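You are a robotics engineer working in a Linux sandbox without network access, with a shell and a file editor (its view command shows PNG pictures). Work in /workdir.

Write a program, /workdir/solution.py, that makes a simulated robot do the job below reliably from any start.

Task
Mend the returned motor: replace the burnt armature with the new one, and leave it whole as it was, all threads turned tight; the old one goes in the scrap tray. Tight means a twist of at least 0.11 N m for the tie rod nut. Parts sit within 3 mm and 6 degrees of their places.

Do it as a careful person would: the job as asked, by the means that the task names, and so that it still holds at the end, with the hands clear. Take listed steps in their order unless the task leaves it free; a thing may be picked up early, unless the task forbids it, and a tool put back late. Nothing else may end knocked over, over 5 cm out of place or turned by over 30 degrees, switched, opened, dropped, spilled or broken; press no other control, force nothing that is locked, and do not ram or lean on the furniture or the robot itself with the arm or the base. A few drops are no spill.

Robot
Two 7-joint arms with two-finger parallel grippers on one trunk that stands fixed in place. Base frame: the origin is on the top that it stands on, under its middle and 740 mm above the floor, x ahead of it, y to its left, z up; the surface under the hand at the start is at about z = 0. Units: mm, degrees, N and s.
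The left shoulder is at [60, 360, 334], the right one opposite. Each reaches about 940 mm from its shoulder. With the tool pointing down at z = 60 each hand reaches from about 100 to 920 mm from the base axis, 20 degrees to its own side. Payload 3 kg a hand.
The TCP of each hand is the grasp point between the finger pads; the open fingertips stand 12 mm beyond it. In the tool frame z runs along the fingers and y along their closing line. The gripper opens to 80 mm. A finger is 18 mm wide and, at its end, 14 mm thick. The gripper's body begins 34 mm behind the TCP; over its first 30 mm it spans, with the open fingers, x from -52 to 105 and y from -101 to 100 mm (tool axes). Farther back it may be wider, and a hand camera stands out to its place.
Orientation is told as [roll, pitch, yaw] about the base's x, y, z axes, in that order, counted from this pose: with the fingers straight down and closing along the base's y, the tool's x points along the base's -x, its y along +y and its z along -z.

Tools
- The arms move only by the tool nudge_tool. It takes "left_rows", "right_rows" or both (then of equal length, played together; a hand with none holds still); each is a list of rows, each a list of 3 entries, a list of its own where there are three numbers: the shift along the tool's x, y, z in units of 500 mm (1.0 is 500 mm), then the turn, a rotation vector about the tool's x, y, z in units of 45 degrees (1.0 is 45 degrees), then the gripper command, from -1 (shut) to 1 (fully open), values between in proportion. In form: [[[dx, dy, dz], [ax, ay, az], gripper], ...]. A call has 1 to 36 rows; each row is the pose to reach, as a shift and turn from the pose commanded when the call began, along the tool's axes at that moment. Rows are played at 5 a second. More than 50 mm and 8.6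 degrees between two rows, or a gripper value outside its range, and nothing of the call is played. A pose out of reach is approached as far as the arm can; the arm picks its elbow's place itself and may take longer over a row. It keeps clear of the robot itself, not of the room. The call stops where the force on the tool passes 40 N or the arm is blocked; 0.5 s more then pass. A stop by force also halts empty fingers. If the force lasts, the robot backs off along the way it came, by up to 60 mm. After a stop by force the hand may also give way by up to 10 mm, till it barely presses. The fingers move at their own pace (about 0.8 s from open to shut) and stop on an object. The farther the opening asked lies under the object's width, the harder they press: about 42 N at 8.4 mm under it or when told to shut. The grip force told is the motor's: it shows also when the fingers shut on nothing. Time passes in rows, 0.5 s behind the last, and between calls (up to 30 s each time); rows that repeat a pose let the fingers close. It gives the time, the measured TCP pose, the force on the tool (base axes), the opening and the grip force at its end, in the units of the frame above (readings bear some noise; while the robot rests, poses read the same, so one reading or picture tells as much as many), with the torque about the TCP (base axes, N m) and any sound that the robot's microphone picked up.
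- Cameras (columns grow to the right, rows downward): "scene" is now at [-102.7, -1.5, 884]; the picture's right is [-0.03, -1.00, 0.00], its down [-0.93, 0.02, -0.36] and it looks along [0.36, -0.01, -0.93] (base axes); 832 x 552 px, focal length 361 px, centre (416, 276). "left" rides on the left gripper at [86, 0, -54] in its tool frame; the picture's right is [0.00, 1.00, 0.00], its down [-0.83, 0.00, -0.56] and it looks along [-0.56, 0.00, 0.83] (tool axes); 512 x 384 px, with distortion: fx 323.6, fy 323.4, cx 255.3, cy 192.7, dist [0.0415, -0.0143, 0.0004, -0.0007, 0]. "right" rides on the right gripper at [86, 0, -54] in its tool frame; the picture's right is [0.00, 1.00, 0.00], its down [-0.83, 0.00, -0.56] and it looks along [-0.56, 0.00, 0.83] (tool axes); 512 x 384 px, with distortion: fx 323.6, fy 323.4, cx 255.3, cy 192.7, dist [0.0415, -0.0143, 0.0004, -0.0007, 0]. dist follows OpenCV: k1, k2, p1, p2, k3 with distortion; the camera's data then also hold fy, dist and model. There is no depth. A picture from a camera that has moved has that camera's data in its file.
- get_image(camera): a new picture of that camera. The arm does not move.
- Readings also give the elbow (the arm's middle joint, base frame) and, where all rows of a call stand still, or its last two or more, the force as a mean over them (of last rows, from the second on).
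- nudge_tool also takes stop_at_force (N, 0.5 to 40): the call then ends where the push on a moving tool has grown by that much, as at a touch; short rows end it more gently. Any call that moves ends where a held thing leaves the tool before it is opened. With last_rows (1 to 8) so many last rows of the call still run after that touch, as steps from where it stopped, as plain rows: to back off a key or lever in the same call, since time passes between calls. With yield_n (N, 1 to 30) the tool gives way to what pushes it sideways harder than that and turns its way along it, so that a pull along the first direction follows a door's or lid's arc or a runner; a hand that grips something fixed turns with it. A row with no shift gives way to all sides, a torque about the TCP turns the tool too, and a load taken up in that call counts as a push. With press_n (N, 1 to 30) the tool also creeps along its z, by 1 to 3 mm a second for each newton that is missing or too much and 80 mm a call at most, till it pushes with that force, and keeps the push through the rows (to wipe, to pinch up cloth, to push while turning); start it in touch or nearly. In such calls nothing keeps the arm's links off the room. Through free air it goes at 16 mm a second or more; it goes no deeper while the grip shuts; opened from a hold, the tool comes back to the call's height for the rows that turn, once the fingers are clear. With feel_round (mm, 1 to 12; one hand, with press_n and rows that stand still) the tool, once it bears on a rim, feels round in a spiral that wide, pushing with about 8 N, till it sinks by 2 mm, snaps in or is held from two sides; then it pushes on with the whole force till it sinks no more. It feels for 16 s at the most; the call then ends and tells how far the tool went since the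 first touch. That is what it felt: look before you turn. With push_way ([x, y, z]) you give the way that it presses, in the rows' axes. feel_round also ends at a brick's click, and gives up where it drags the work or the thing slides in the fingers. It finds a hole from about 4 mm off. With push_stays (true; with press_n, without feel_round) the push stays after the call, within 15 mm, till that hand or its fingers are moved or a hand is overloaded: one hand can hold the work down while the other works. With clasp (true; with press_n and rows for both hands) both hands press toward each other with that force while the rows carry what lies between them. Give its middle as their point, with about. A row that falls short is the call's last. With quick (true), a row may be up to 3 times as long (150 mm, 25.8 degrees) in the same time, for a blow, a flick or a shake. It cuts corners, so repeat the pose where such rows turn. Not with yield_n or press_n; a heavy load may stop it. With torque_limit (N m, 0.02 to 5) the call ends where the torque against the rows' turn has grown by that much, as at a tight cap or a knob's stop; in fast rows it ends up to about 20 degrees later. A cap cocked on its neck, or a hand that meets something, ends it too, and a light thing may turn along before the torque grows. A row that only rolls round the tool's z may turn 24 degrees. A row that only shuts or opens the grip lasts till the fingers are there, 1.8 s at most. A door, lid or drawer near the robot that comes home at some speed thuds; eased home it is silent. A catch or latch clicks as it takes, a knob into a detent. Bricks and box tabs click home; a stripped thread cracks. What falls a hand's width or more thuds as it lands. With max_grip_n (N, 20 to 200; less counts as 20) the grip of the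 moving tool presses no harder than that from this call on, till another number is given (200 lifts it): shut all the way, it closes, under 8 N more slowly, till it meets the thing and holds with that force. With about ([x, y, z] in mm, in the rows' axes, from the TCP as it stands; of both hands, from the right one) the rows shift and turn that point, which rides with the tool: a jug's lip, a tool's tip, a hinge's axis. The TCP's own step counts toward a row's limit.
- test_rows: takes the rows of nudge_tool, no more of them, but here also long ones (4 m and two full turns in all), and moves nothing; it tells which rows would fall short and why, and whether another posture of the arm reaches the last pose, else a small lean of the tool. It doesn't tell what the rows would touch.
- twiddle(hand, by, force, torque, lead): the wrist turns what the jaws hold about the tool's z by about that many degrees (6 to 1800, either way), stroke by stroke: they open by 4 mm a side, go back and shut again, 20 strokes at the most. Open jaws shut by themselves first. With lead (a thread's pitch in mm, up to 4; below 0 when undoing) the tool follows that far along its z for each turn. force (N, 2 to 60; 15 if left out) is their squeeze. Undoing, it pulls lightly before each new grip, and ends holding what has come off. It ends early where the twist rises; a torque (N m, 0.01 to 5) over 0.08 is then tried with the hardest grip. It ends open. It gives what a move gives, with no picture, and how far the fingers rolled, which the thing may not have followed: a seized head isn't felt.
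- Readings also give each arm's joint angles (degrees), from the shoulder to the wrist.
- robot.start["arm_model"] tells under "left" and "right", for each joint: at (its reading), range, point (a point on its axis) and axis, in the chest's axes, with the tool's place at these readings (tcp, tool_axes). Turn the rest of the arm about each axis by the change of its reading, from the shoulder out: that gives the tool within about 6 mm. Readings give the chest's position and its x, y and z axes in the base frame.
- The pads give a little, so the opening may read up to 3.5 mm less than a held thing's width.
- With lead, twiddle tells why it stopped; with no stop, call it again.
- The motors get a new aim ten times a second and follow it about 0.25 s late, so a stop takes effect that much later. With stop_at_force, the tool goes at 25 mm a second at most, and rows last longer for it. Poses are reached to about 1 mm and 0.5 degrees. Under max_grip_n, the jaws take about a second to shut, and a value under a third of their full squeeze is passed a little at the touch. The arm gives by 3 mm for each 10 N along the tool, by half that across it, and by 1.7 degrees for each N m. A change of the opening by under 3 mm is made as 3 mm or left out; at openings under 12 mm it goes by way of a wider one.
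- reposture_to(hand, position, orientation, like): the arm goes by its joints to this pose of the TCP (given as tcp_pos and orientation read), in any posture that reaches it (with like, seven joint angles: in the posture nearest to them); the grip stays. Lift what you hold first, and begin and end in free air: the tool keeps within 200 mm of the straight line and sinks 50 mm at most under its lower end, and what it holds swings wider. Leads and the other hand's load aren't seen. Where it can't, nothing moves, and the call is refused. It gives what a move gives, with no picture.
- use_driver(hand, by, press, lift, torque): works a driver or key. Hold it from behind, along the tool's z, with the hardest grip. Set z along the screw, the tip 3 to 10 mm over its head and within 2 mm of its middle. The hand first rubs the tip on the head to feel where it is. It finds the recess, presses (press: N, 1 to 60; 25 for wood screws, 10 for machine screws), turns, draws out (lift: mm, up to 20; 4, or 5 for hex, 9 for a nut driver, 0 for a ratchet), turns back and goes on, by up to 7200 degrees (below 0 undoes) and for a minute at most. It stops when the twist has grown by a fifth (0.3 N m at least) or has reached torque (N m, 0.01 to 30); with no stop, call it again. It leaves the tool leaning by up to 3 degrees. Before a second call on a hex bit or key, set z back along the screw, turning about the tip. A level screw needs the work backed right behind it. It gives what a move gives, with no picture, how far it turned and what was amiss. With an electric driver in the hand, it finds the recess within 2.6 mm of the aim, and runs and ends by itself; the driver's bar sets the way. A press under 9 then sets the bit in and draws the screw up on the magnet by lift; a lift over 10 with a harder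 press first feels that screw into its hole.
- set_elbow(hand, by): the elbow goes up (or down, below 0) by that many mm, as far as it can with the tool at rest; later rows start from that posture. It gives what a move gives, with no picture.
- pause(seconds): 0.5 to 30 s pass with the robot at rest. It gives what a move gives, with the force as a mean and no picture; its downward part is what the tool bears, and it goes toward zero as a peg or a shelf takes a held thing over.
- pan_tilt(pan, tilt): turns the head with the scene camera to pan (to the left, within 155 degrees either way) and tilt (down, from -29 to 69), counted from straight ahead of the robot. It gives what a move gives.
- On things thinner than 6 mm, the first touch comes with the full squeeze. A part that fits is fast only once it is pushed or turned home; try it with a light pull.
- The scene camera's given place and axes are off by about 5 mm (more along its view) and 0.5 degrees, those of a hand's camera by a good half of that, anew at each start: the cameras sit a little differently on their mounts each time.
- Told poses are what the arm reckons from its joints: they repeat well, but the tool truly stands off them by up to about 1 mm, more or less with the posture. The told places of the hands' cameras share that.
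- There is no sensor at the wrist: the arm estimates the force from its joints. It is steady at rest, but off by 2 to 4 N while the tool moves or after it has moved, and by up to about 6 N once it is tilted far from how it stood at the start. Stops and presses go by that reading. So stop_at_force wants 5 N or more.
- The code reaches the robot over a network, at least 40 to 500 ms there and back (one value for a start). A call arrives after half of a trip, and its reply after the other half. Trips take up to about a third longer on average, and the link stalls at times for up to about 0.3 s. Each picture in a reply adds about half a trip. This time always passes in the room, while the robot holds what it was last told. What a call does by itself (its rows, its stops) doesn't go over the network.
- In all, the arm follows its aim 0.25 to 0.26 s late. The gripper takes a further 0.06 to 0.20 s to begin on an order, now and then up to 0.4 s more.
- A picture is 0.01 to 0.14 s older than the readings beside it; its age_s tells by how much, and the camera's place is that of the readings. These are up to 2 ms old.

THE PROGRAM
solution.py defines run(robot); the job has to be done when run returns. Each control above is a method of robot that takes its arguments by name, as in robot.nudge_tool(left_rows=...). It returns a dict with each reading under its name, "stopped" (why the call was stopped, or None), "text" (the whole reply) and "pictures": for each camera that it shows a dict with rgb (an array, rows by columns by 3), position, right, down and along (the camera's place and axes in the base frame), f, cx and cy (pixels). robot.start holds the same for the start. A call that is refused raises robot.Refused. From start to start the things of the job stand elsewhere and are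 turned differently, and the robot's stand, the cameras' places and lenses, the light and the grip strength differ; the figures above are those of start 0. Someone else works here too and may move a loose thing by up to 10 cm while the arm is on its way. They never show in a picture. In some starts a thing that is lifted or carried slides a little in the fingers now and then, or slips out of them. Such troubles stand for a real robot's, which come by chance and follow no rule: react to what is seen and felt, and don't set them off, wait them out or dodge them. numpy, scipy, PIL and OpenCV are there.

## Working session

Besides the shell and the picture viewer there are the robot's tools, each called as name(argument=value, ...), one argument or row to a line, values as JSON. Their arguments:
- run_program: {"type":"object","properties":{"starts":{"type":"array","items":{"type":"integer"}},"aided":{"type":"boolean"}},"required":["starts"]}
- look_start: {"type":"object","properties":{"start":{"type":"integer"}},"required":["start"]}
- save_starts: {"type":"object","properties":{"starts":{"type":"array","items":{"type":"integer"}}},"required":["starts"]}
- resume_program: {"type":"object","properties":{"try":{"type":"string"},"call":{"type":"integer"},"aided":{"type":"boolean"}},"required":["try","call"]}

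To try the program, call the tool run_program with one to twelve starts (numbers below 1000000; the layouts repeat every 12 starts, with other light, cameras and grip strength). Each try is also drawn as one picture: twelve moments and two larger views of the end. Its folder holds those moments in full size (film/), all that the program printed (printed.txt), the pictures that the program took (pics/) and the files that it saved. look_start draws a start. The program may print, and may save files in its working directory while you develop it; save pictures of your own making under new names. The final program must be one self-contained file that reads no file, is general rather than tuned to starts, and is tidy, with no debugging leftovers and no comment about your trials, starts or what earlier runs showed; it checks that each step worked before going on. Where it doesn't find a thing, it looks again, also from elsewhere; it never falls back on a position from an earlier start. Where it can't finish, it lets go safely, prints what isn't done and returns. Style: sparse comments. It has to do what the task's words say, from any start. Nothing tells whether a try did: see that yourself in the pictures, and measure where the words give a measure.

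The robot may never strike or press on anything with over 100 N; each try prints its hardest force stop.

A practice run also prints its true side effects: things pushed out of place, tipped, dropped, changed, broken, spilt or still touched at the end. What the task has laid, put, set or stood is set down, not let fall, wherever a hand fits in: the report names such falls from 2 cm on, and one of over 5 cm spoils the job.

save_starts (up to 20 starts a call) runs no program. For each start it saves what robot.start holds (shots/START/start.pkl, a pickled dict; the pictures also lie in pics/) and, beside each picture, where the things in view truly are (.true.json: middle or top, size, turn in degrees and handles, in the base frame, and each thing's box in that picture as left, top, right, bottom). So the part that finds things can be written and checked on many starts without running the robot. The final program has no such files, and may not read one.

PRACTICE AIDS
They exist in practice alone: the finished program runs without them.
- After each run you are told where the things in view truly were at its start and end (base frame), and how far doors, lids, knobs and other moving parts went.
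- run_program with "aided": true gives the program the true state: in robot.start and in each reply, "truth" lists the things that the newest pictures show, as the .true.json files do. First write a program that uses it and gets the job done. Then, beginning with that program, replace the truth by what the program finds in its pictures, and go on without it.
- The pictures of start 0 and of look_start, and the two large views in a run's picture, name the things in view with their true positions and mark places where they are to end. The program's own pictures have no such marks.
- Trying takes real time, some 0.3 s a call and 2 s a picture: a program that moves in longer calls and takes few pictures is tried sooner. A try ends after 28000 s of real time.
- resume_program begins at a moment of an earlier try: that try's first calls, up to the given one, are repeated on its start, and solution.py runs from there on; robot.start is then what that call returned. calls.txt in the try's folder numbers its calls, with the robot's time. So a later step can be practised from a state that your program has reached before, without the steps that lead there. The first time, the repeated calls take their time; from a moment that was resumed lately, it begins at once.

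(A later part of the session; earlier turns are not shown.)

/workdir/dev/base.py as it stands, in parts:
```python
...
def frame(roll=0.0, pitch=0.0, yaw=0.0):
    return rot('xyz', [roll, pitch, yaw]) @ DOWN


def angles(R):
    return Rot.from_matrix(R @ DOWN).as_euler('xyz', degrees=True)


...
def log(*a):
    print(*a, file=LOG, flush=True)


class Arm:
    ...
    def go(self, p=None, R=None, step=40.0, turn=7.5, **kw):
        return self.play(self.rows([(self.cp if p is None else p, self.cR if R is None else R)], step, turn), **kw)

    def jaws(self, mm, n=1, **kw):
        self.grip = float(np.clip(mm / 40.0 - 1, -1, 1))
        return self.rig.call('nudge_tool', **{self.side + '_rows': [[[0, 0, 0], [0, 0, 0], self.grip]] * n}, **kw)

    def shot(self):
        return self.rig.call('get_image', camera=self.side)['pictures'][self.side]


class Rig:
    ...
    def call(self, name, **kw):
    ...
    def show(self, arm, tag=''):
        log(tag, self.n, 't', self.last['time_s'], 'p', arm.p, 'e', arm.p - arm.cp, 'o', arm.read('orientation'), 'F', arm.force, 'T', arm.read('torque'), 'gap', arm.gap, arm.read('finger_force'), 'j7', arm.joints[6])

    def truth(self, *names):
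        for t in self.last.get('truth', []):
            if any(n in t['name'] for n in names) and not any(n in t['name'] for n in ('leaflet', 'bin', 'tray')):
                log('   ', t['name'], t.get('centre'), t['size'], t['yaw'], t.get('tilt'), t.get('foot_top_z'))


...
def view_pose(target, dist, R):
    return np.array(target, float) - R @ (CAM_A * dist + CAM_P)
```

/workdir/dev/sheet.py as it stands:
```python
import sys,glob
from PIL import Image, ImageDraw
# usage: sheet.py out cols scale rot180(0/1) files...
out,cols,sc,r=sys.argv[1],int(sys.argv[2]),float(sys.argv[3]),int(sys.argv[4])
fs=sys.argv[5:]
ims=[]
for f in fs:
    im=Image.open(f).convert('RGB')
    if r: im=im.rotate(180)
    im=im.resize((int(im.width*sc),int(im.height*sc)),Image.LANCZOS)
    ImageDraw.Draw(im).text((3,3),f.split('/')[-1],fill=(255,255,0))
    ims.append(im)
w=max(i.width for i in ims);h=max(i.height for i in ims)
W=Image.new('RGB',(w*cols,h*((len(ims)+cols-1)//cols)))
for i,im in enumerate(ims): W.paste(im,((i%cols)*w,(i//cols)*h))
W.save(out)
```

```bash
cd /workdir; D=$(ls -d runs/* | tail -1); grep -v -E '^    (new|motor|tie)' $D/log.txt | cut -c1-200; F=($(ls $D/pics/*left.png | tail -8)); python3 dev/sheet.py pics/a.png 3 1.0 1 ${F[0]} ${F[2]} ${F[@]:3:4}; tail -1 $D/calls.txt
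```

```text
 2 t 333.1 p [ 210.5 -150.5  110.9] e [ 0.32 -0.3   0.62] o [-0.1, -0.1, -90.2] F [0.5 0.2 0.6] T [-0.02, 0.16, 0.04] gap 70.4 0.1 j7 4.8
 3 t 334.8 p [ 210.6 -150.5  110.3] e [ 0.42 -0.3   0.02] o [-0.1, -0.1, -90.2] F [0.5 0.  0.5] T [-0.02, 0.24, 0.02] gap 44.5 23.1 j7 4.9
 5 t 337.4 p [ 210.3 -150.7  125.6] e [ 0.3 -0.7  0.6] o [-0.1, -0.1, -90.2] F [-0.3 -0.1  0. ] T [-0.02, 0.11, -0.18] gap 44.5 23.1 j7 3.2
lifted 7 t 339.8 p [ 210.  -149.8  174.9] e [-0.    0.15 -0.08] o [-0.1, -0.1, -90.2] F [ 0.2  0.3 -0.4] T [0.05, 0.16, -0.15] gap 44.5 23.0 j7 -2.6
    brush ring [210.0, -149.0, 82.0] [74.0, 44.0, 12.0] -90.0 0 [76.0, 88.0]
    brass spacer [210.0, -150.0, 98.0] [12.0, 12.0, 8.0] -90.0 0 [94.0, 102.0]
    rear bearing [210.0, -150.0, 106.0] [19.0, 18.0, 7.0] -90.0 0 [102.0, 109.0]
    end shield [210.0, -149.0, 166.0] [74.0, 45.0, 27.0] -90.0 0 [153.0, 180.0]
    burnt armature [210.0, -150.0, 64.0] [30.0, 30.0, 100.0] -90.0 0 [14.0, 115.0]
STOP 11 nudge_tool stopped in row 6 (left hand): the force on the tool changed by as much as was asked; the commanded pose now lies on the row's line, as far along as the tool got
down 11 t 345.0 p [229.7 -31.2  22.1] e [0. 0. 0.] o [-0.1, -0.1, -90.2] F [-0.4  0.2  1.4] T [0.01, 0.15, -0.07] gap 44.5 22.9 j7 11.9
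 14 t 349.5 p [ 210.4 -151.4  169.7] e [ 0.27  0.17 -0.18] o [0.1, 0.2, -90.0] F [-0.5  0.9  1.8] T [-0.03, 0.15, -0.09] gap 70.4 0.0 j7 1.8
 16 t 351.5 p [ 211.3 -189.8  156.6] e [ 0.86  0.55 -0.45] o [0.0, 34.0, -89.7] F [-1.4  2.1 -0.1] T [-0.08, -0.07, -0.19] gap 70.4 0.1 j7 5.3
 18 t 354.1 p [ 210.2 -120.9  164.5] e [0.18 0.76 0.34] o [0.2, -25.1, -90.1] F [ 0.5 -0.3  2.5] T [0.12, 0.21, -0.08] gap 70.4 0.2 j7 -0.2
 20 t 356.5 p [ 189.8 -129.6  164.3] e [-0.23  0.43  0.21] o [0.4, -25.0, -45.0] F [ 0.  -0.2  1.7] T [0.13, 0.29, -0.17] gap 70.4 0.1 j7 81.4
 22 t 358.9 p [ 210.8 -149.8  169.6] e [-0.64  0.17 -0.33] o [-0.1, -0.2, 0.2] F [-1.4  0.2  0.1] T [-0.02, 0.01, -0.04] gap 70.4 0.0 j7 75.7
    brush ring [210.0, -149.0, 82.0] [74.0, 44.0, 12.0] -90.0 0 [76.0, 88.0]
    brass spacer [210.0, -150.0, 98.0] [12.0, 12.0, 8.0] -90.0 0 [94.0, 102.0]
    rear bearing [210.0, -150.0, 106.0] [19.0, 18.0, 7.0] -90.0 0 [102.0, 109.0]
    end shield [230.0, -30.0, 14.0] [74.0, 45.0, 27.0] -90.0 0 [0.0, 27.0]
    burnt armature [210.0, -150.0, 64.0] [30.0, 30.0, 100.0] -90.0 0 [14.0, 115.0]
93 359.1 s get_image
```

View /workdir/pics/a.png

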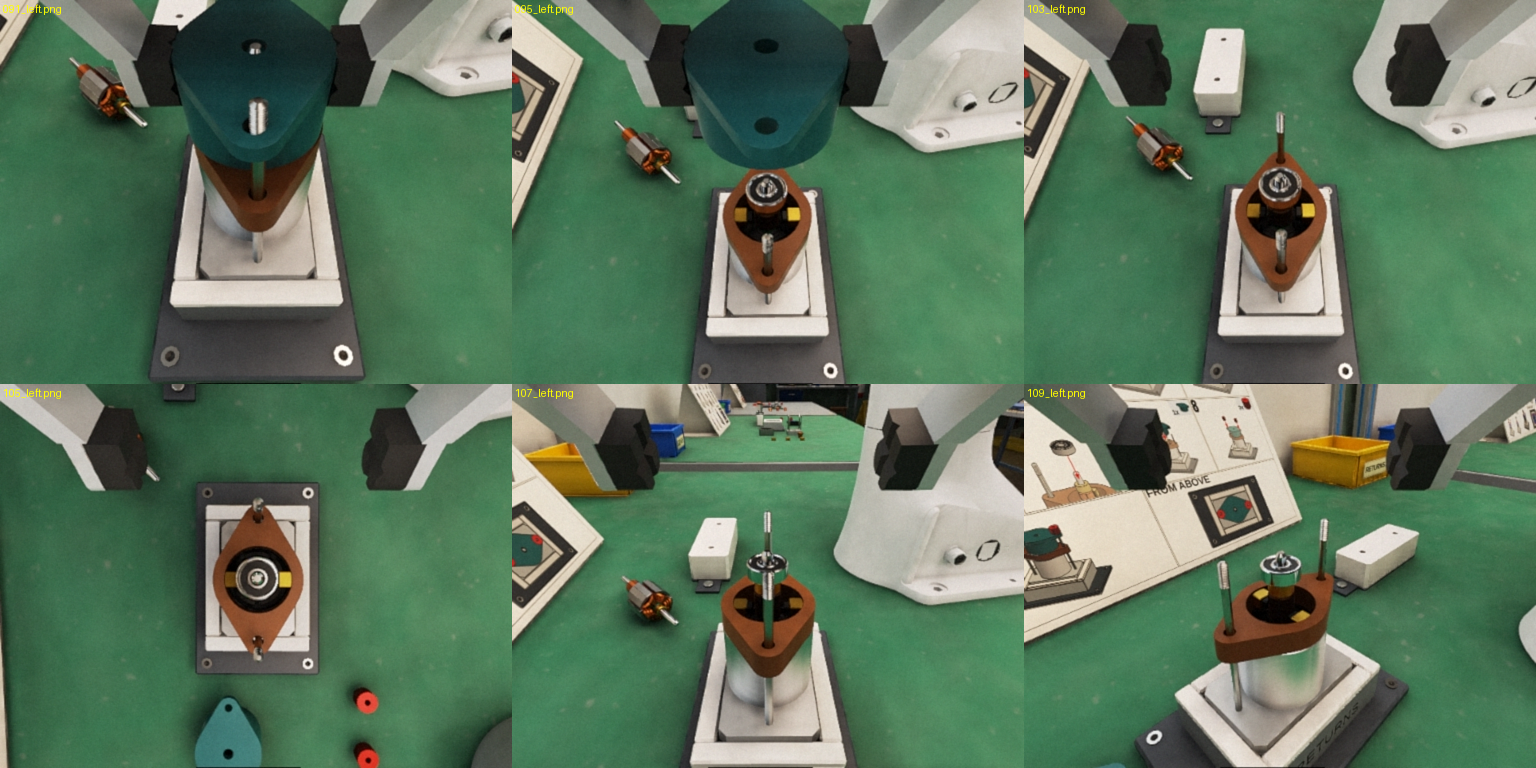

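```bash
cd /workdir
cat > /tmp/main.py <<'EOF'

def run(robot):
    g = Rig(robot)
    a, b = g.left, g.right
    R = frame(0, 0, -90)
    def put(x, y, z, w):
        a.go([a.cp[0], a.cp[1], 175], step=8); g.show(a, 'lifted'); a.shot(); g.truth('')
        a.go([x, y, 175], R); a.go([x, y, z + 8]); a.go([x, y, z - 4], step=2, stop_at_force=6, free=False); g.show(a, 'down')
        a.jaws(w); a.go([x, y, z + 50]); a.shot(); a.go([x, y, 175])
    for z, w, x, y, tz in [(115, 34, 300, -110, 13), (107, 26, 300, -70, 13), (90, 64, 300, 10, 14)]:
        a.go([210, -150, 175], R); a.jaws(w); a.shot(); a.go([210, -150, z], step=10); g.show(a); a.jaws(0, max_grip_n=25); g.show(a); a.shot()
        for k in range(3):
            a.go(a.cp + [0, 0, 5], step=2, free=False); g.show(a)
        put(x, y, tz, w)
    m = np.array([210, -150, 90.])
    for R, d, t in [(frame(0, 0, -90), 160, m), (frame(0, 34, -90), 150, m), (frame(0, -25, -45), 150, m)]:
        a.go(view_pose(t, d, R), R); g.show(a); a.shot()
    R = frame(0, 0, -90)
    a.go([210, -150, 175], R); a.jaws(30); a.go([210, -150, 96], step=10); a.jaws(0, max_grip_n=200); g.show(a); a.shot()
    for k in range(5):
        a.go(a.cp + [0, 0, 8], step=2, free=False); g.show(a)
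    a.go([210, -150, 230], step=10); a.shot(); b.shot(); g.truth('')
    R = frame(0, 34, -90)
    a.go(view_pose([210, -150, 76], 230, R), R); a.shot()
    a.go(view_pose([210, -150, 76], 200, R), R); a.shot()
EOF
cat dev/base.py /tmp/main.py > solution.py
```

```text
(no output)
```

resume_program(
  try="runs/009_start1",
  call=93,
  aided=true,
)

```text
start 1: the program ran to its end; ended at 459 s after 77 calls; force stops 2, the hardest at 180 N; side effects: none; picture: runs/010_start1/film.png
truly, at the start (base frame, mm): motor housing middle [210.0, -150.0, 76.0], turned -90.0 degrees; new armature middle [317.0, -256.0, 15.0], turned 134.0 degrees; brush ring middle [210.0, -150.0, 82.0], turned -90.0 degrees; end shield middle [210.0, -150.0, 101.0], turned -90.0 degrees; tie rod nut middle [210.0, -119.0, 122.0], turned -90.0 degrees; tie rod nut middle [210.0, -181.0, 122.0], turned -90.0 degrees; scrap tray top [251.0, 192.0, 4.0], turned -104.0 degrees; returned motor leaflet middle [504.0, -189.0, 133.0], turned -86.0 degrees; parts bin middle [545.0, -670.0, 35.0], turned -90.0 degrees; scrap tray middle [251.0, 192.0, 15.0], turned -104.0 degrees
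truly, at the end (base frame, mm): motor housing middle [210.0, -150.0, 76.0], turned -89.0 degrees; new armature middle [317.0, -256.0, 15.0], turned 134.0 degrees; brush ring middle [357.0, -94.0, 22.0], turned -73.0 degrees; rear bearing middle [373.0, -79.0, 15.0], turned -66.0 degrees; end shield middle [230.0, -30.0, 14.0], turned -90.0 degrees; tie rod nut middle [130.0, -60.0, 7.0], turned 19.0 degrees; tie rod nut middle [130.0, -19.0, 7.0], turned -19.0 degrees; burnt armature middle [336.0, -98.0, 15.0], turned -62.0 degrees; scrap tray top [251.0, 192.0, 4.0], turned -104.0 degrees; returned motor leaflet middle [504.0, -189.0, 133.0], turned -86.0 degrees; scrap tray middle [251.0, 192.0, 15.0], turned -104.0 degrees; parts bin middle [545.0, -670.0, 35.0], turned -90.0 degrees
```

```bash
cd /workdir; D=$(ls -d runs/* | tail -1); grep -v -E '^    (new|tie|end)' $D/log.txt | sed -e 's/T \[.*\] gap/gap/' -e 's/ o \[.*\] F/ F/' | cut -c1-120; ls $D/pics/*left.png | tail -19 | xargs -n1 basename | tr '\n' ' '; tail -1 $D/calls.txt
```

```text
 4 t 366.9 p [ 210.  -149.9  115.2] e [0.01 0.08 0.14] F [-0.5  0.1  2.1] gap 34.3 0.1 j7 -9.2
 5 t 368.6 p [ 210.  -149.9  115.3] e [0.01 0.08 0.24] F [-0.6 -0.1  2.2] gap 17.3 23.7 j7 -9.2
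 7 t 370.2 p [ 209.8 -149.6  119.9] e [-0.19  0.38 -0.16] F [-0.2 -0.4 -0.8] gap 17.3 23.7 j7 -9.4
 8 t 371.5 p [ 209.9 -149.8  125.9] e [-0.09  0.18  0.84] F [ 0.1 -0.2 -0.8] gap 17.3 23.3 j7 -9.7
 9 t 372.8 p [ 210.6 -149.5  130.1] e [0.61 0.48 0.04] F [-1.7 -1.  -1. ] gap 17.3 23.4 j7 -10.1
lifted 10 t 374.9 p [ 210.2 -149.9  175.6] e [0.16 0.05 0.45] F [ 0.   0.1 -3. ] gap 17.3 23.1 j7 -12.4
    motor housing [210.0, -150.0, 76.0] [76.0, 48.0, 92.0] -90.0 0 [30.0, 122.0]
    brush ring [210.0, -150.0, 138.0] [74.0, 44.0, 12.0] -90.0 0 [132.0, 144.0]
    brass spacer [210.0, -150.0, 158.0] [12.0, 12.0, 8.0] -90.0 0 [154.0, 162.0]
    rear bearing [210.0, -150.0, 166.0] [19.0, 18.0, 7.0] -90.0 0 [162.0, 169.0]
    burnt armature [210.0, -150.0, 124.0] [30.0, 30.0, 100.0] -90.0 0 [74.0, 175.0]
STOP 13 nudge_tool stopped in row 4 (left hand): the force on the tool passed its limit at 180 N (the readings are from 
STOP 14 nudge_tool stopped in row 3 (left hand): the force on the tool changed by as much as was asked; the commanded po
down 14 t 379.3 p [ 306.7 -114.2   85.4] e [0. 0. 0.] F [-0.3 -0.2  1. ] gap 18.4 26.5 j7 -20.7
STOP 16 nudge_tool stopped in row 1 (left hand): the force on the tool passed its limit at 40 N (the readings are from a
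 22 t 387.9 p [ 210.3 -150.5  106.7] e [ 0.22 -0.37 -0.17] F [-1.   0.7  1.7] gap 26.5 0.0 j7 -7.0
 23 t 389.4 p [ 210.5 -150.3  106.5] e [ 0.42 -0.17 -0.37] F [-1.5  0.8  1.7] gap 0.0 22.7 j7 -7.1
 25 t 391.1 p [ 210.2 -150.   112. ] e [0.12 0.13 0.13] F [-1.   0.9  0. ] gap 0.0 22.8 j7 -7.4
 26 t 392.4 p [ 210.2 -150.   116.7] e [ 0.12  0.13 -0.17] F [-1.6  1.2 -0.6] gap 0.0 22.6 j7 -7.6
 27 t 393.6 p [ 210.  -150.   121.8] e [-0.08  0.13 -0.07] F [-1.3  1.3 -0.8] gap 0.0 22.5 j7 -7.9
lifted 28 t 395.8 p [ 210.1 -149.3  174.6] e [ 0.07  0.67 -0.3 ] F [-0.9  1.4 -0.5] gap 0.0 22.8 j7 -11.1
    motor housing [210.0, -150.0, 76.0] [76.0, 48.0, 92.0] -89.0 0 [30.0, 122.0]
    brush ring [357.0, -94.0, 22.0] [74.0, 44.0, 12.0] -73.0 90 [-16.0, 60.0]
    burnt armature [336.0, -98.0, 15.0] [30.0, 30.0, 100.0] -62.0 90 [-6.0, 36.0]
STOP 32 nudge_tool stopped in row 7 (left hand): the force on the tool changed by as much as was asked; the commanded po
down 32 t 401.2 p [300.4 -70.1  12.2] e [0. 0. 0.] F [ 0.2 -0.3  1.7] gap 0.0 22.6 j7 -18.6
 40 t 410.7 p [ 210.1 -150.5   90.3] e [ 0.07 -0.42  0.25] F [-0.5  0.2  1.4] gap 63.9 0.2 j7 -6.2
 41 t 413.2 p [ 210.1 -150.3   90.2] e [ 0.07 -0.22  0.15] F [-0.4  0.1  1.4] gap 0.0 0.1 j7 -6.2
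 43 t 414.9 p [ 210.1 -149.9   95.2] e [0.07 0.18 0.15] F [-0.4  1.5  0.2] gap 0.0 0.0 j7 -6.5
 44 t 416.1 p [ 210.4 -149.8  100.4] e [0.37 0.28 0.35] F [-1.3  1.7 -0.6] gap 0.0 0.0 j7 -6.9
 45 t 417.5 p [ 210.1 -149.9  105.2] e [0.07 0.18 0.15] F [-1.7  1.   0.1] gap 0.0 0.0 j7 -7.2
lifted 46 t 420.0 p [ 210.3 -150.1  175.4] e [ 0.22 -0.04  0.32] F [ 0.4 -0.4 -0.3] gap 0.0 0.0 j7 -11.5
    motor housing [210.0, -150.0, 76.0] [76.0, 48.0, 92.0] -89.0 0 [30.0, 122.0]
    brush ring [357.0, -94.0, 22.0] [74.0, 44.0, 12.0] -73.0 90 [-16.0, 60.0]
    burnt armature [336.0, -98.0, 15.0] [30.0, 30.0, 100.0] -62.0 90 [-6.0, 36.0]
STOP 50 nudge_tool stopped in row 7 (left hand): the force on the tool changed by as much as was asked; the commanded po
down 50 t 425.8 p [299.3   9.7  12.2] e [0. 0. 0.] F [-0.6  0.2  1.6] gap 0.0 0.0 j7 -24.1
 55 t 431.7 p [ 209.9 -146.9  168.2] e [-0.15 -0.7   0.09] F [-0.7  0.9  1.8] gap 63.6 0.1 j7 -11.1
 57 t 433.7 p [ 211.1 -190.9  147.6] e [ 0.67 -0.33  0.31] F [-1.9  0.3 -1.1] gap 63.6 0.0 j7 -3.1
 59 t 436.7 p [ 189.5 -129.6  154. ] e [-0.47  0.37 -0.08] F [-0.6 -0.4  1.5] gap 63.6 0.2 j7 86.2
 64 t 444.5 p [ 209.8 -149.5   96.1] e [-0.16  0.45  0.11] F [-0.4  0.7  1.7] gap 0.0 22.3 j7 -7.4
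 66 t 446.3 p [ 210.5 -150.   103.9] e [ 0.54 -0.05 -0.09] F [-1.   0.2  0.2] gap 0.0 22.6 j7 -7.8
 67 t 447.8 p [ 210.6 -149.6  111.9] e [ 0.64  0.35 -0.09] F [ 0.  -0.2  0.3] gap 0.0 22.6 j7 -8.3
 68 t 449.3 p [ 210.4 -149.6  120. ] e [0.44 0.35 0.01] F [ 0.1  0.6 -0.1] gap 0.0 23.2 j7 -8.8
 69 t 450.8 p [ 210.1 -149.9  128. ] e [0.14 0.05 0.01] F [-0.3  0.3  0.6] gap 0.0 22.6 j7 -9.3
 70 t 452.5 p [ 210.1 -149.7  136. ] e [0.14 0.25 0.01] F [0.1 0.5 0. ] gap 0.0 22.7 j7 -9.7
    motor housing [210.0, -150.0, 76.0] [76.0, 48.0, 92.0] -89.0 0 [30.0, 122.0]
    brush ring [357.0, -94.0, 22.0] [74.0, 44.0, 12.0] -73.0 90 [-16.0, 60.0]
    rear bearing [373.0, -79.0, 15.0] [19.0, 18.0, 7.0] -66.0 85 [1.0, 28.0]
    burnt armature [336.0, -98.0, 15.0] [30.0, 30.0, 100.0] -62.0 90 [-6.0, 36.0]
116_left.png 119_left.png 124_left.png 130_left.png 135_left.png 138_left.png 143_left.png 150_left.png 154_left.png 157_left.png 162_left.png 169_left.png 172_left.png 174_left.png 176_left.png 181_left.png 189_left.png 192_left.png 194_left.png 170 458.9 s get_image
```

```bash
cd /workdir
D=runs/010_start1/pics; python3 - <<'EOF'
from PIL import Image
D='/workdir/runs/010_start1/pics/'
def c(n,box,s):
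    im=Image.open(D+n).rotate(180).crop(box); return im.resize((int(im.width*s),int(im.height*s)),Image.LANCZOS)
ims=[c('119_left.png',(136,0,376,240),2),c('124_left.png',(136,0,376,240),2),c('174_left.png',(176,112,336,272),3),c('172_left.png',(156,92,356,292),2.4),c('176_left.png',(136,72,376,312),2),c('194_left.png',(196,132,316,252),4)]
W=Image.new('RGB',(1440,960))
for i,m in enumerate(ims): W.paste(m,((i%3)*480,(i//3)*480))
W.save('/workdir/pics/a.png')
EOF
```

```text
(no output)
```

View /workdir/pics/a.png

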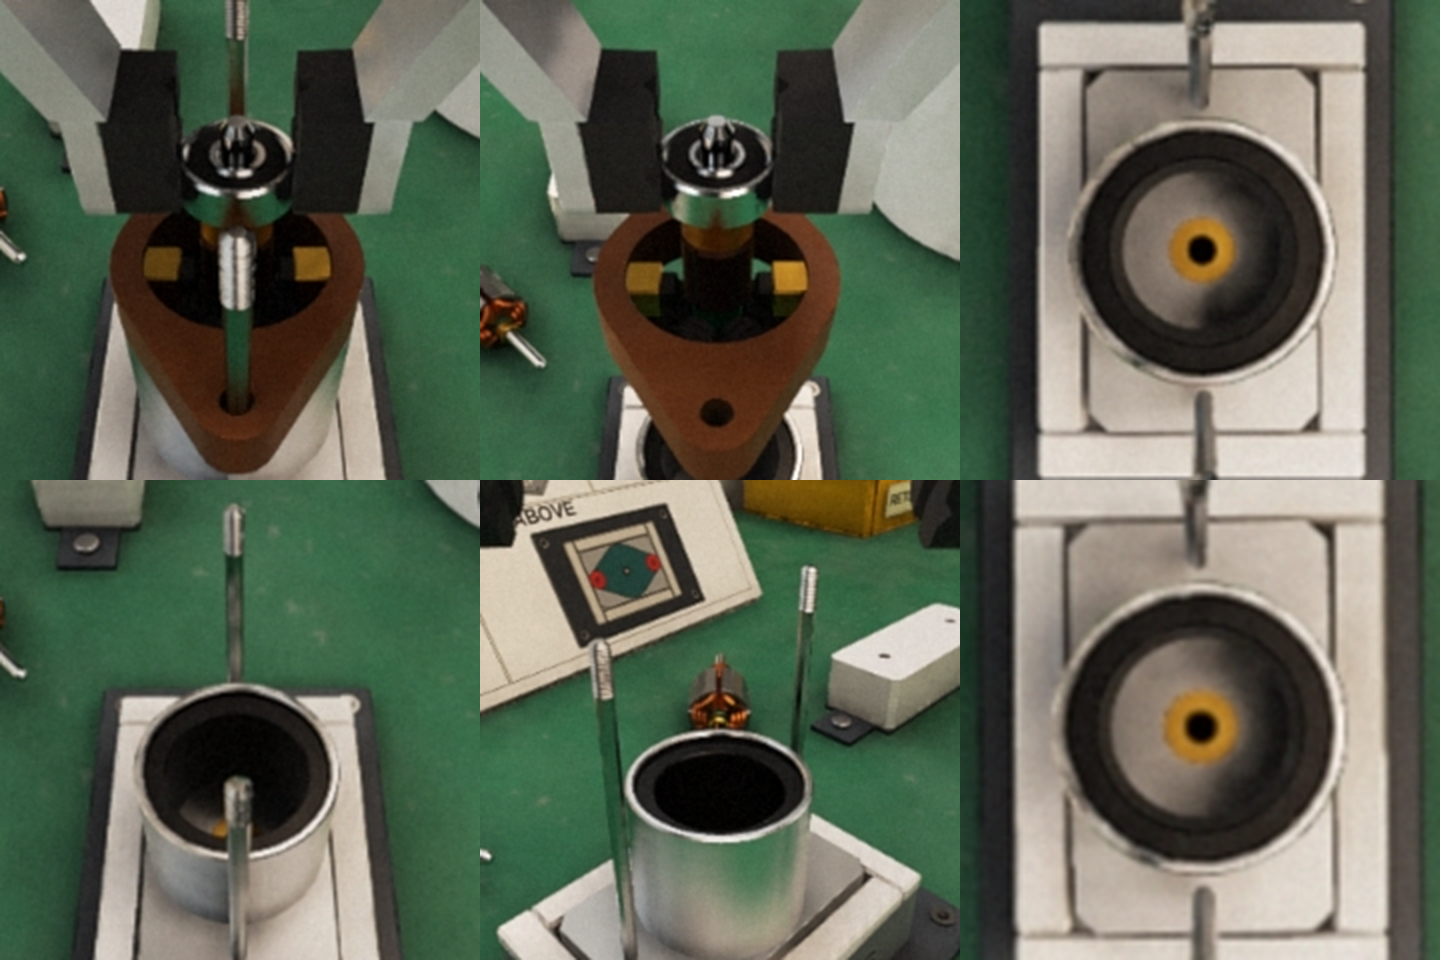

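```bash
cd /workdir
cat > dev/kin.py <<'EOF'
import numpy as np, pickle
from scipy.spatial.transform import Rotation as Rot
class Kin:
    def __init__(s, start, side):
        m = start['arm_model'][side]; c = np.array(start['chest position'])
        s.at = np.radians(m['at']); s.lim = np.radians(m['range'])
        s.pt = np.array(m['point']) + c; s.ax = np.array(m['axis']); s.ax /= np.linalg.norm(s.ax, axis=1)[:, None]
        s.tcp = np.array(m['tcp']) + c; s.R = np.array(m['tool_axes']).T
    def fk(s, q):
        R, t = np.eye(3), np.zeros(3); P, A = [], []
        for i in range(7):
            P.append(R @ s.pt[i] + t); A.append(R @ s.ax[i])
            x, y, z = s.ax[i]; K = np.array([[0, -z, y], [z, 0, -x], [-y, x, 0]]); d = q[i] - s.at[i]
            Q = np.eye(3) + np.sin(d) * K + (1 - np.cos(d)) * K @ K
            t = t + R @ (s.pt[i] - Q @ s.pt[i]); R = R @ Q
        return R @ s.tcp + t, R @ s.R, np.array(P), np.array(A)
    def ik(s, p, R, q, it=60):
        q = np.array(q, float); mid = s.lim.mean(1); half = (s.lim[:, 1] - s.lim[:, 0]) / 2
        for k in range(it):
            x, S, P, A = s.fk(q)
            e = np.r_[(p - x) / 300, Rot.from_matrix(R @ S.T).as_rotvec()]
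            J = np.vstack([np.cross(A, x - P).T / 300, A.T])
            Ji = J.T @ np.linalg.inv(J @ J.T + 1e-3 * np.eye(6))
            u = (q - mid) / half
            d = Ji @ e + (np.eye(7) - Ji @ J) @ (-0.15 * u ** 5 - 0.02 * u) * (k < it - 10)
            d *= min(1, 0.3 / (np.abs(d).max() + 1e-9))
            q = np.clip(q + d, s.lim[:, 0], s.lim[:, 1])
        return q, np.linalg.norm(e) * 300
    def margin(s, q): return np.degrees(np.minimum(q - s.lim[:, 0], s.lim[:, 1] - q))
EOF
cat > /tmp/t.py <<'EOF'
import sys; sys.path.insert(0,'/workdir/dev')
from kin import *
np.set_printoptions(suppress=True,precision=0,linewidth=200)
st=pickle.load(open('/workdir/shots/1/start.pkl','rb'))
K=Kin(st,'right')
DOWN=np.diag([-1.,1,-1])
fr=lambda r,p,y: Rot.from_euler('xyz',[r,p,y],degrees=True).as_matrix()@DOWN
rng=np.random.default_rng(0)
for H in [(280,-60,260),(280,40,260),(300,100,260)]:
  for yaw in [90,70]:
    for name,R in [('camup',fr(0,115,yaw+180)),('camup90',fr(0,90,yaw+180)),('camdown',fr(0,-105,yaw))]:
        sols=[]
        for k in range(14):
            q,e=K.ik(np.array(H,float),R,K.at if k==0 else rng.uniform(K.lim[:,0],K.lim[:,1])*0.8,100)
            if e<1: sols.append((K.margin(q).min(),k,q))
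        sols.sort(key=lambda t:-t[0])
        print(H,yaw,name,'z',R[:,2].round(2)*10,len(sols))
        seen=[]
        for m,k,q in sols:
            if any(np.abs(q-s).max()<0.6 for s in seen): continue
            seen.append(q); x,S,P,A=K.fk(q)
            if P[3][2]>330 and len(seen)<4: print('     m%.0f'%m,k==0,np.degrees(q),'elbow',P[3],'wrist',P[4])
EOF
python3 /tmp/t.py
```

```text
(280, -60, 260) 90 camup z [0. 9. 4.] 7
     m6 False [ -3.  10.  21. 168. 108. 111.   1.] elbow [ 192. -338.  632.] wrist [ 278. -285.  252.]
     m4 False [-93. -20. 119. 170. 122. 130.  10.] elbow [ 140. -220.  618.] wrist [ 265. -284.  251.]
     m3 False [ -47.  -75.  130.  171. -127.  134.   84.] elbow [-111.  -83.  365.] wrist [ 192. -251.  180.]
(280, -60, 260) 90 camup90 z [ 0. 10. -0.] 2
     m2 False [ 90. -42. -70. 172. 104.  45.  10.] elbow [ 139. -551.  587.] wrist [ 264. -267.  347.]
(280, -60, 260) 90 camdown z [ 0. 10.  3.] 4
     m4 True [ 103.  -52.  -94.  170.   94.   53. -180.] elbow [ 196. -587.  525.] wrist [ 280. -283.  292.]
     m2 False [  46.   -3.  -26.  172.  112.  100. -171.] elbow [ 127. -342.  653.] wrist [ 265. -282.  290.]
(280, -60, 260) 70 camup z [3. 8. 4.] 2
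     m2 False [ 110.  -62. -111.  172.  105.   63.  -30.] elbow [ 231. -610.  457.] wrist [ 246. -282.  242.]
     m1 False [-67.  55.  70. 173. 108.  70. -28.] elbow [ 237. -584.  493.] wrist [ 244. -281.  243.]
(280, -60, 260) 70 camup90 z [ 3.  9. -0.] 2
     m1 False [-83.  63.  97. 173. 140.  33. -35.] elbow [ 177. -623.  488.] wrist [ 257. -272.  332.]
(280, -60, 260) 70 camdown z [3. 9. 3.] 0
(280, 40, 260) 90 camup z [0. 9. 4.] 8
     m17 False [-39.  45.  69. 157. 110.  75. -12.] elbow [ 299. -454.  535.] wrist [ 299. -184.  250.]
     m14 True [ -4.  17.  40. 160. 124. 102.  -1.] elbow [ 218. -317.  617.] wrist [ 281. -185.  252.]
     m13 False [ 32.  13.   7. 161. 131. 110.   4.] elbow [ 182. -271.  624.] wrist [ 273. -185.  252.]
(280, 40, 260) 90 camup90 z [ 0. 10. -0.] 7
     m14 False [122. -34. -81. 160. 125.  48.  -0.] elbow [ 215. -457.  605.] wrist [ 281. -167.  348.]
     m11 True [ 37.  -8.   9. 163. 133.  74.  19.] elbow [  82. -328.  658.] wrist [ 252. -167.  343.]
     m8 False [ 155.   28. -105.  166.  144.   90.   34.] elbow [ -27. -232.  622.] wrist [ 230. -167.  332.]
(280, 40, 260) 90 camdown z [ 0. 10.  3.] 3
     m12 False [ -19.    7.   58.  162.  130.   92. -173.] elbow [ 160. -320.  642.] wrist [ 269. -183.  291.]
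     m10 False [ -62.  -12.  106.  164.  140.  104. -163.] elbow [  88. -244.  638.] wrist [ 254. -182.  288.]
(280, 40, 260) 70 camup z [3. 8. 4.] 6
     m12 False [-40.  58.  69. 162. 125.  77. -38.] elbow [ 326. -484.  478.] wrist [ 256. -182.  236.]
     m10 False [ -23.  -67.  116.  164. -134.   91.   58.] elbow [-190. -171.  425.] wrist [ 139. -129.  215.]
     m9 False [ 148.   51.  -65.  165. -144.  102.   47.] elbow [-129. -157.  506.] wrist [ 147. -138.  227.]
(280, 40, 260) 70 camup90 z [ 3.  9. -0.] 3
     m7 False [-53.  53.  92. 163. 157.  48. -40.] elbow [ 275. -511.  528.] wrist [ 263. -174.  327.]
     m0 False [ 76. -13. -21. 167. 164.  65.   2.] elbow [  90. -363.  659.] wrist [ 206. -153.  348.]
(280, 40, 260) 70 camdown z [3. 9. 3.] 3
     m8 False [ -15.  -75.  110.  166. -143.   77. -114.] elbow [-223. -206.  389.] wrist [ 133. -129.  241.]
     m7 False [ -41.   19.   86.  167.  152.   86. -192.] elbow [ 198. -370.  630.] wrist [ 222. -175.  290.]
     m6 False [ 140.  -19.  -94.  168.  152.   87. -192.] elbow [ 197. -368.  631.] wrist [ 222. -175.  290.]
(300, 100, 260) 90 camup z [0. 9. 4.] 7
     m27 False [-28.  50.  67. 147. 114.  71. -13.] elbow [ 329. -417.  511.] wrist [ 320. -124.  250.]
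     m21 False [ -39.  -78.  116.  152. -143.  110.   73.] elbow [-137. -102.  367.] wrist [216. -98. 195.]
     m10 False [-85. -24. 136. 153. 154. 116.  21.] elbow [ 101. -173.  599.] wrist [ 269. -122.  247.]
(300, 100, 260) 90 camup90 z [ 0. 10. -0.] 5
     m21 True [ 27.   0.  23. 153. 137.  70.  18.] elbow [ 115. -296.  650.] wrist [ 273. -107.  344.]
     m21 False [ 82.   0. -32. 153. 137.  70.  18.] elbow [ 113. -295.  650.] wrist [ 273. -107.  344.]
     m21 False [-44.  -4.  94. 153. 138.  72.  20.] elbow [  98. -283.  649.] wrist [ 270. -107.  343.]
(300, 100, 260) 90 camdown z [ 0. 10.  3.] 4
     m21 False [  39.   10.    7.  153.  138.   91. -169.] elbow [ 156. -267.  632.] wrist [ 283. -122.  290.]
     m14 False [ -68.  -20.  119.  155.  150.  102. -157.] elbow [  72. -199.  618.] wrist [ 265. -121.  285.]
(300, 100, 260) 70 camup z [3. 8. 4.] 4
     m22 False [-30.  62.  69. 152. 130.  75. -40.] elbow [ 353. -439.  454.] wrist [ 279. -122.  234.]
(300, 100, 260) 70 camup90 z [ 3.  9. -0.] 1
     m3 False [-38.  47.  87. 153. 161.  51. -37.] elbow [ 294. -440.  547.] wrist [ 279. -112.  331.]
(300, 100, 260) 70 camdown z [3. 9. 3.] 3
     m14 False [ -24.  -71.  107.  156. -150.   77. -119.] elbow [-188. -164.  414.] wrist [156. -72. 248.]
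     m4 False [ -11.   16.   64.  157.  160.   86. -188.] elbow [ 193. -309.  628.] wrist [ 236. -113.  291.]
```

```bash
cd /workdir; cat > dev/vis.py <<'EOF'
import numpy as np, cv2, json
def load(path):
    d = json.load(open(path.replace('.png', '.json')))
    d['rgb'] = cv2.imread(path)[:, :, ::-1].copy()
    return d
def project(pic, P):
    A = np.array([pic['right'], pic['down'], pic['along']], float)
    c = (np.asarray(P, float) - pic['position']) @ A.T
    x, y = c[..., 0] / c[..., 2], c[..., 1] / c[..., 2]
    k1, k2, p1, p2, k3 = pic.get('dist', [0] * 5)
    r2 = x * x + y * y; s = 1 + k1 * r2 + k2 * r2 * r2
    xd = x * s + 2 * p1 * x * y + p2 * (r2 + 2 * x * x); yd = y * s + p1 * (r2 + 2 * y * y) + 2 * p2 * x * y
    return np.stack([pic['f'] * xd + pic['cx'], pic.get('fy', pic['f']) * yd + pic['cy']], -1)
def ortho(pic, o, u, v, ru, rv, res, grid=5):
    U, V = np.meshgrid(np.arange(-ru, ru, res), np.arange(-rv, rv, res))
    P = np.array(o, float) + U[..., None] * np.array(u, float) + V[..., None] * np.array(v, float)
    m = project(pic, P).astype(np.float32)
    im = cv2.remap(pic['rgb'], m[..., 0], m[..., 1], cv2.INTER_CUBIC)
    im = (255 * (im / 255.) ** 0.7).astype(np.uint8)
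    if grid:
        for a in np.arange(-(ru // grid) * grid, ru, grid):
            for b in np.arange(-(rv // grid) * grid, rv, grid):
                cv2.circle(im, (int((a + ru) / res), int((b + rv) / res)), 2 if (a == 0 or b == 0) else 1, (255, 255, 0) if a % 10 == 0 and b % 10 == 0 else (0, 200, 255), -1)
    return im
EOF
python3 - <<'EOF'
import sys; sys.path.insert(0,'/workdir/dev')
from vis import *
p=load('/workdir/runs/004_start0/pics/029_right.png')
a=np.radians(70); u=[np.cos(a),np.sin(a),0]; v=[np.sin(a),-np.cos(a),0]
A=ortho(p,[131,-195,15],u,v,60,20,0.1)
p=load('/workdir/runs/009_start1/pics/105_left.png')
B=ortho(p,[210,-149.5,88],[0,1,0],[1,0,0],40,26.7,0.1333)[:400,:600]
p=load('/workdir/runs/004_start0/pics/006_right.png')
C=ortho(p,[210,0,115],[0,1,0],[1,0,0],40,26.7,0.1333)[:400,:600]
cv2.imwrite('/workdir/pics/a.png',np.vstack([A,np.hstack([B,C])])[:,:,::-1])
EOF
```

```text
(no output)
```

View /workdir/pics/a.png

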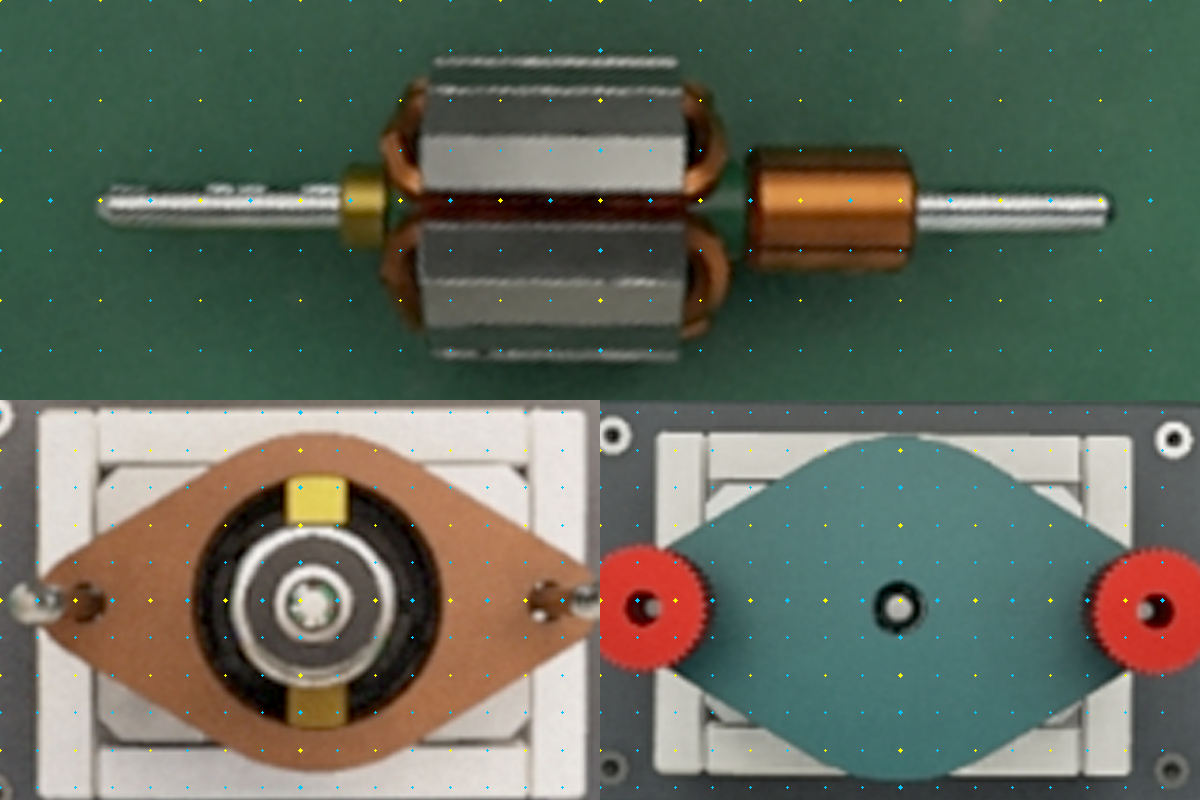

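```bash
cd /workdir
grep -n . runs/010_start1/calls.txt | sed -n 101,106p
cat > /tmp/main.py <<'EOF'

def run(robot):
    g = Rig(robot)
    a, b = g.left, g.right
    a.grip = -1
    R = frame(0, 0, -90)
    H = np.array([290, 70, 280.])
    a.go([210, -150, 240], step=10)
    a.go(H + [0, 0, 58], R, step=20); g.show(a); a.shot()
    b.go([300, -430, 380], frame(0, 0, 0)); g.show(b); log(b.joints)
    S = frame(0, 115, -90)
    b.jaws(52)
    r = g.call('reposture_to', hand='right', position=(H - S[:, 2] * 30 + [0, -120, 0]).tolist(), orientation=angles(S).tolist(), like=[-10, 25, 45, 160, 122, 95, -3]); g.show(b); log(b.joints); b.shot()
    b.go(H - S[:, 2] * 50, S, step=20); g.show(b); log(b.joints); b.shot(); g.truth('')
    b.go(H - S[:, 2] * 2, S, step=5); g.show(b); b.shot(); a.shot()
    b.jaws(0); g.show(b); g.show(a); b.shot(); g.truth('')
    for k in range(8):
        a.go(a.cp + [0, 0, 3], step=1.5, free=False); g.show(a); log('  R', b.p, b.force)
    b.shot(); a.shot(); g.truth('')
    g.call('get_image', camera='scene')
EOF
cat dev/base.py /tmp/main.py > solution.py
```

```text
101:101 371.5 s nudge_tool
102:102 372.8 s nudge_tool
103:103 374.9 s nudge_tool
104:104 375.0 s get_image
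105:105 376.4 s nudge_tool
106:106 378.0 s nudge_tool
```

resume_program(
  try="runs/010_start1",
  call=104,
  aided=true,
)

```text
start 1: the program ran to its end; ended at 406 s after 25 calls; force stops 0; side effects: rm burnt is still touched; picture: runs/011_start1/film.png
truly, at the start (base frame, mm): motor housing middle [210.0, -150.0, 76.0], turned -90.0 degrees; new armature middle [317.0, -256.0, 15.0], turned 134.0 degrees; brush ring middle [210.0, -150.0, 82.0], turned -90.0 degrees; end shield middle [210.0, -150.0, 101.0], turned -90.0 degrees; tie rod nut middle [210.0, -119.0, 122.0], turned -90.0 degrees; tie rod nut middle [210.0, -181.0, 122.0], turned -90.0 degrees; scrap tray top [251.0, 192.0, 4.0], turned -104.0 degrees; returned motor leaflet middle [504.0, -189.0, 133.0], turned -86.0 degrees; parts bin middle [545.0, -670.0, 35.0], turned -90.0 degrees; scrap tray middle [251.0, 192.0, 15.0], turned -104.0 degrees
truly, at the end (base frame, mm): motor housing middle [210.0, -150.0, 76.0], turned -90.0 degrees; new armature middle [317.0, -256.0, 15.0], turned 134.0 degrees; brush ring middle [290.0, 69.0, 301.0], turned -90.0 degrees; brass spacer middle [290.0, 68.0, 321.0], turned -90.0 degrees; rear bearing middle [290.0, 68.0, 328.0], turned -90.0 degrees; end shield middle [230.0, -30.0, 14.0], turned -90.0 degrees; tie rod nut middle [130.0, -60.0, 7.0], turned 19.0 degrees; tie rod nut middle [130.0, -19.0, 7.0], turned -19.0 degrees; burnt armature middle [290.0, 68.0, 287.0], turned -90.0 degrees; scrap tray top [251.0, 192.0, 4.0], turned -104.0 degrees; scrap tray middle [251.0, 192.0, 15.0], turned -104.0 degrees; returned motor leaflet middle [504.0, -189.0, 133.0], turned -86.0 degrees
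```

```bash
cd /workdir; D=$(ls -d runs/* | tail -1); grep -v -E '^    (new|tie|end|motor)' $D/log.txt | sed -e 's/T \[.*\] gap/gap/' | cut -c1-170; F=($(ls $D/pics/*right.png | tail -5));  L=($(ls $D/pics/*left.png | tail -2)); python3 dev/sheet.py pics/a.png 3 0.9 1 ${F[0]} ${F[1]} ${F[3]} ${F[4]} ${L[@]};  tail -1 $D/calls.txt
```

```text
 2 t 380.6 p [290.1  69.1 338.4] e [-0.03 -0.41 -0.01] o [0.0, 0.1, -90.0] F [-0.2 -0.8 -0.7] gap 17.3 23.3 j7 -40.5
 4 t 383.6 p [ 300.1 -429.8  379.8] e [ 0.    0.13 -0.09] o [0.1, 0.1, -0.1] F [ 0.2  0.3 -0.2] gap 79.9 0.1 j7 11.8
[ 21.9 -67.4 -26.8 156.9 -24.5  88.4  11.8]
 6 t 388.6 p [289.8 -76.9 267. ] e [0. 0. 0.] o [-179.9, 65.0, 90.0] F [-1.2 -3.3  2.1] gap 52.0 0.1 j7 3.2
[-14.3   8.5  27.8 168.5 104.5 110.2   3.2]
 8 t 390.8 p [289.7  24.7 259.6] e [-0.11  0.    0.27] o [-180.0, 65.0, 90.0] F [-0.5 -4.   0.3] gap 52.0 0.0 j7 0.4
[ -4.1  16.6  37.2 160.1 121.5 103.2   0.4]
    brush ring [290.0, 69.0, 301.0] [74.0, 44.0, 12.0] -90.0 0 [295.0, 307.0]
    brass spacer [290.0, 69.0, 321.0] [12.0, 12.0, 8.0] -90.0 0 [317.0, 325.0]
    rear bearing [290.0, 69.0, 328.0] [19.0, 18.0, 7.0] -90.0 0 [325.0, 332.0]
    burnt armature [290.0, 69.0, 287.0] [30.0, 30.0, 100.0] -90.0 0 [237.0, 337.0]
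 10 t 393.8 p [290.1  67.9 278.5] e [ 0.06 -0.2  -0.35] o [-180.0, 65.1, 90.0] F [-0.2 -3.5 -0.8] gap 52.0 0.1 j7 3.1
 13 t 395.6 p [290.2  68.  278.6] e [ 0.16 -0.1  -0.25] o [-180.0, 65.1, 90.0] F [-0.1 -3.4 -0.6] gap 29.2 28.6 j7 3.1
 13 t 395.6 p [290.1  68.7 338.5] e [-0.03 -0.81  0.09] o [0.0, 0.1, -90.0] F [-0.1 -0.8 -0.4] gap 17.3 23.1 j7 -40.5
    brush ring [290.0, 69.0, 301.0] [74.0, 44.0, 12.0] -90.0 0 [295.0, 307.0]
    brass spacer [290.0, 69.0, 321.0] [12.0, 12.0, 8.0] -90.0 0 [317.0, 325.0]
    rear bearing [290.0, 69.0, 328.0] [19.0, 18.0, 7.0] -90.0 0 [325.0, 332.0]
    burnt armature [290.0, 69.0, 287.0] [30.0, 30.0, 100.0] -90.0 0 [237.0, 337.0]
 15 t 397.1 p [290.1  69.2 339.9] e [-0.03 -0.31 -1.51] o [0.0, 0.2, -90.0] F [ 0.3 -0.8 -5.7] gap 17.3 23.4 j7 -40.5
  R [290.4  68.4 279.8] [-0.9 -3.3  5.2]
 16 t 398.2 p [290.1  69.7 341.8] e [-0.03  0.19 -2.61] o [-0.1, 0.2, -90.0] F [  0.2  -0.3 -10.6] gap 17.3 23.2 j7 -40.5
  R [290.2  68.9 282. ] [-1.3 -3.4 10.4]
 17 t 399.3 p [290.   69.3 343.8] e [-0.13 -0.21 -3.61] o [0.0, 0.2, -90.0] F [  1.1   1.1 -13.8] gap 17.3 23.1 j7 -40.4
  R [290.2  68.5 282.6] [-1.7 -4.7 12.9]
 18 t 400.4 p [290.1  69.4 347. ] e [-0.03 -0.11 -3.41] o [0.0, 0.1, -90.0] F [  0.8  -0.4 -14. ] gap 17.3 23.3 j7 -40.5
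  R [290.2  68.8 282.6] [-1.4 -3.4 12.8]
STOP 19 nudge_tool stopped in row 2 (left hand): the held thing left the tool; the commanded pose is now the measured one
 19 t 401.3 p [290.8  68.4 354.2] e [0. 0. 0.] o [0.0, 0.3, -90.0] F [-0.3  0.   0.6] gap 0.7 0.0 j7 -40.4
  R [290.1  67.7 278.6] [-0.2 -2.2  0.6]
 20 t 402.4 p [291.   68.1 356.9] e [ 0.2 -0.3 -0.3] o [0.0, 0.3, -90.1] F [-1.2  0.1  0.8] gap 0.0 17.4 j7 -40.5
  R [290.1  67.7 278.3] [ 0.  -2.4  0.3]
 21 t 403.5 p [290.9  68.1 360.1] e [ 0.1 -0.3 -0.1] o [-0.1, 0.3, -90.0] F [-0.4  0.   0.2] gap 0.0 17.8 j7 -40.5
  R [290.1  67.7 278.3] [ 0.1 -2.4  0.5]
 22 t 404.6 p [290.9  68.7 363.5] e [0.1 0.3 0.3] o [-0.1, 0.3, -90.1] F [ 0.  -0.1  0. ] gap 0.0 17.1 j7 -40.5
  R [290.1  67.6 278.3] [ 0.  -2.5  0.4]
    brush ring [290.0, 69.0, 301.0] [74.0, 44.0, 12.0] -90.0 0 [294.0, 307.0]
    brass spacer [290.0, 68.0, 321.0] [12.0, 12.0, 8.0] -90.0 0 [317.0, 325.0]
    rear bearing [290.0, 68.0, 328.0] [19.0, 18.0, 7.0] -90.0 0 [325.0, 332.0]
    burnt armature [290.0, 68.0, 287.0] [30.0, 30.0, 100.0] -90.0 0 [237.0, 337.0]
129 405.4 s get_image
```

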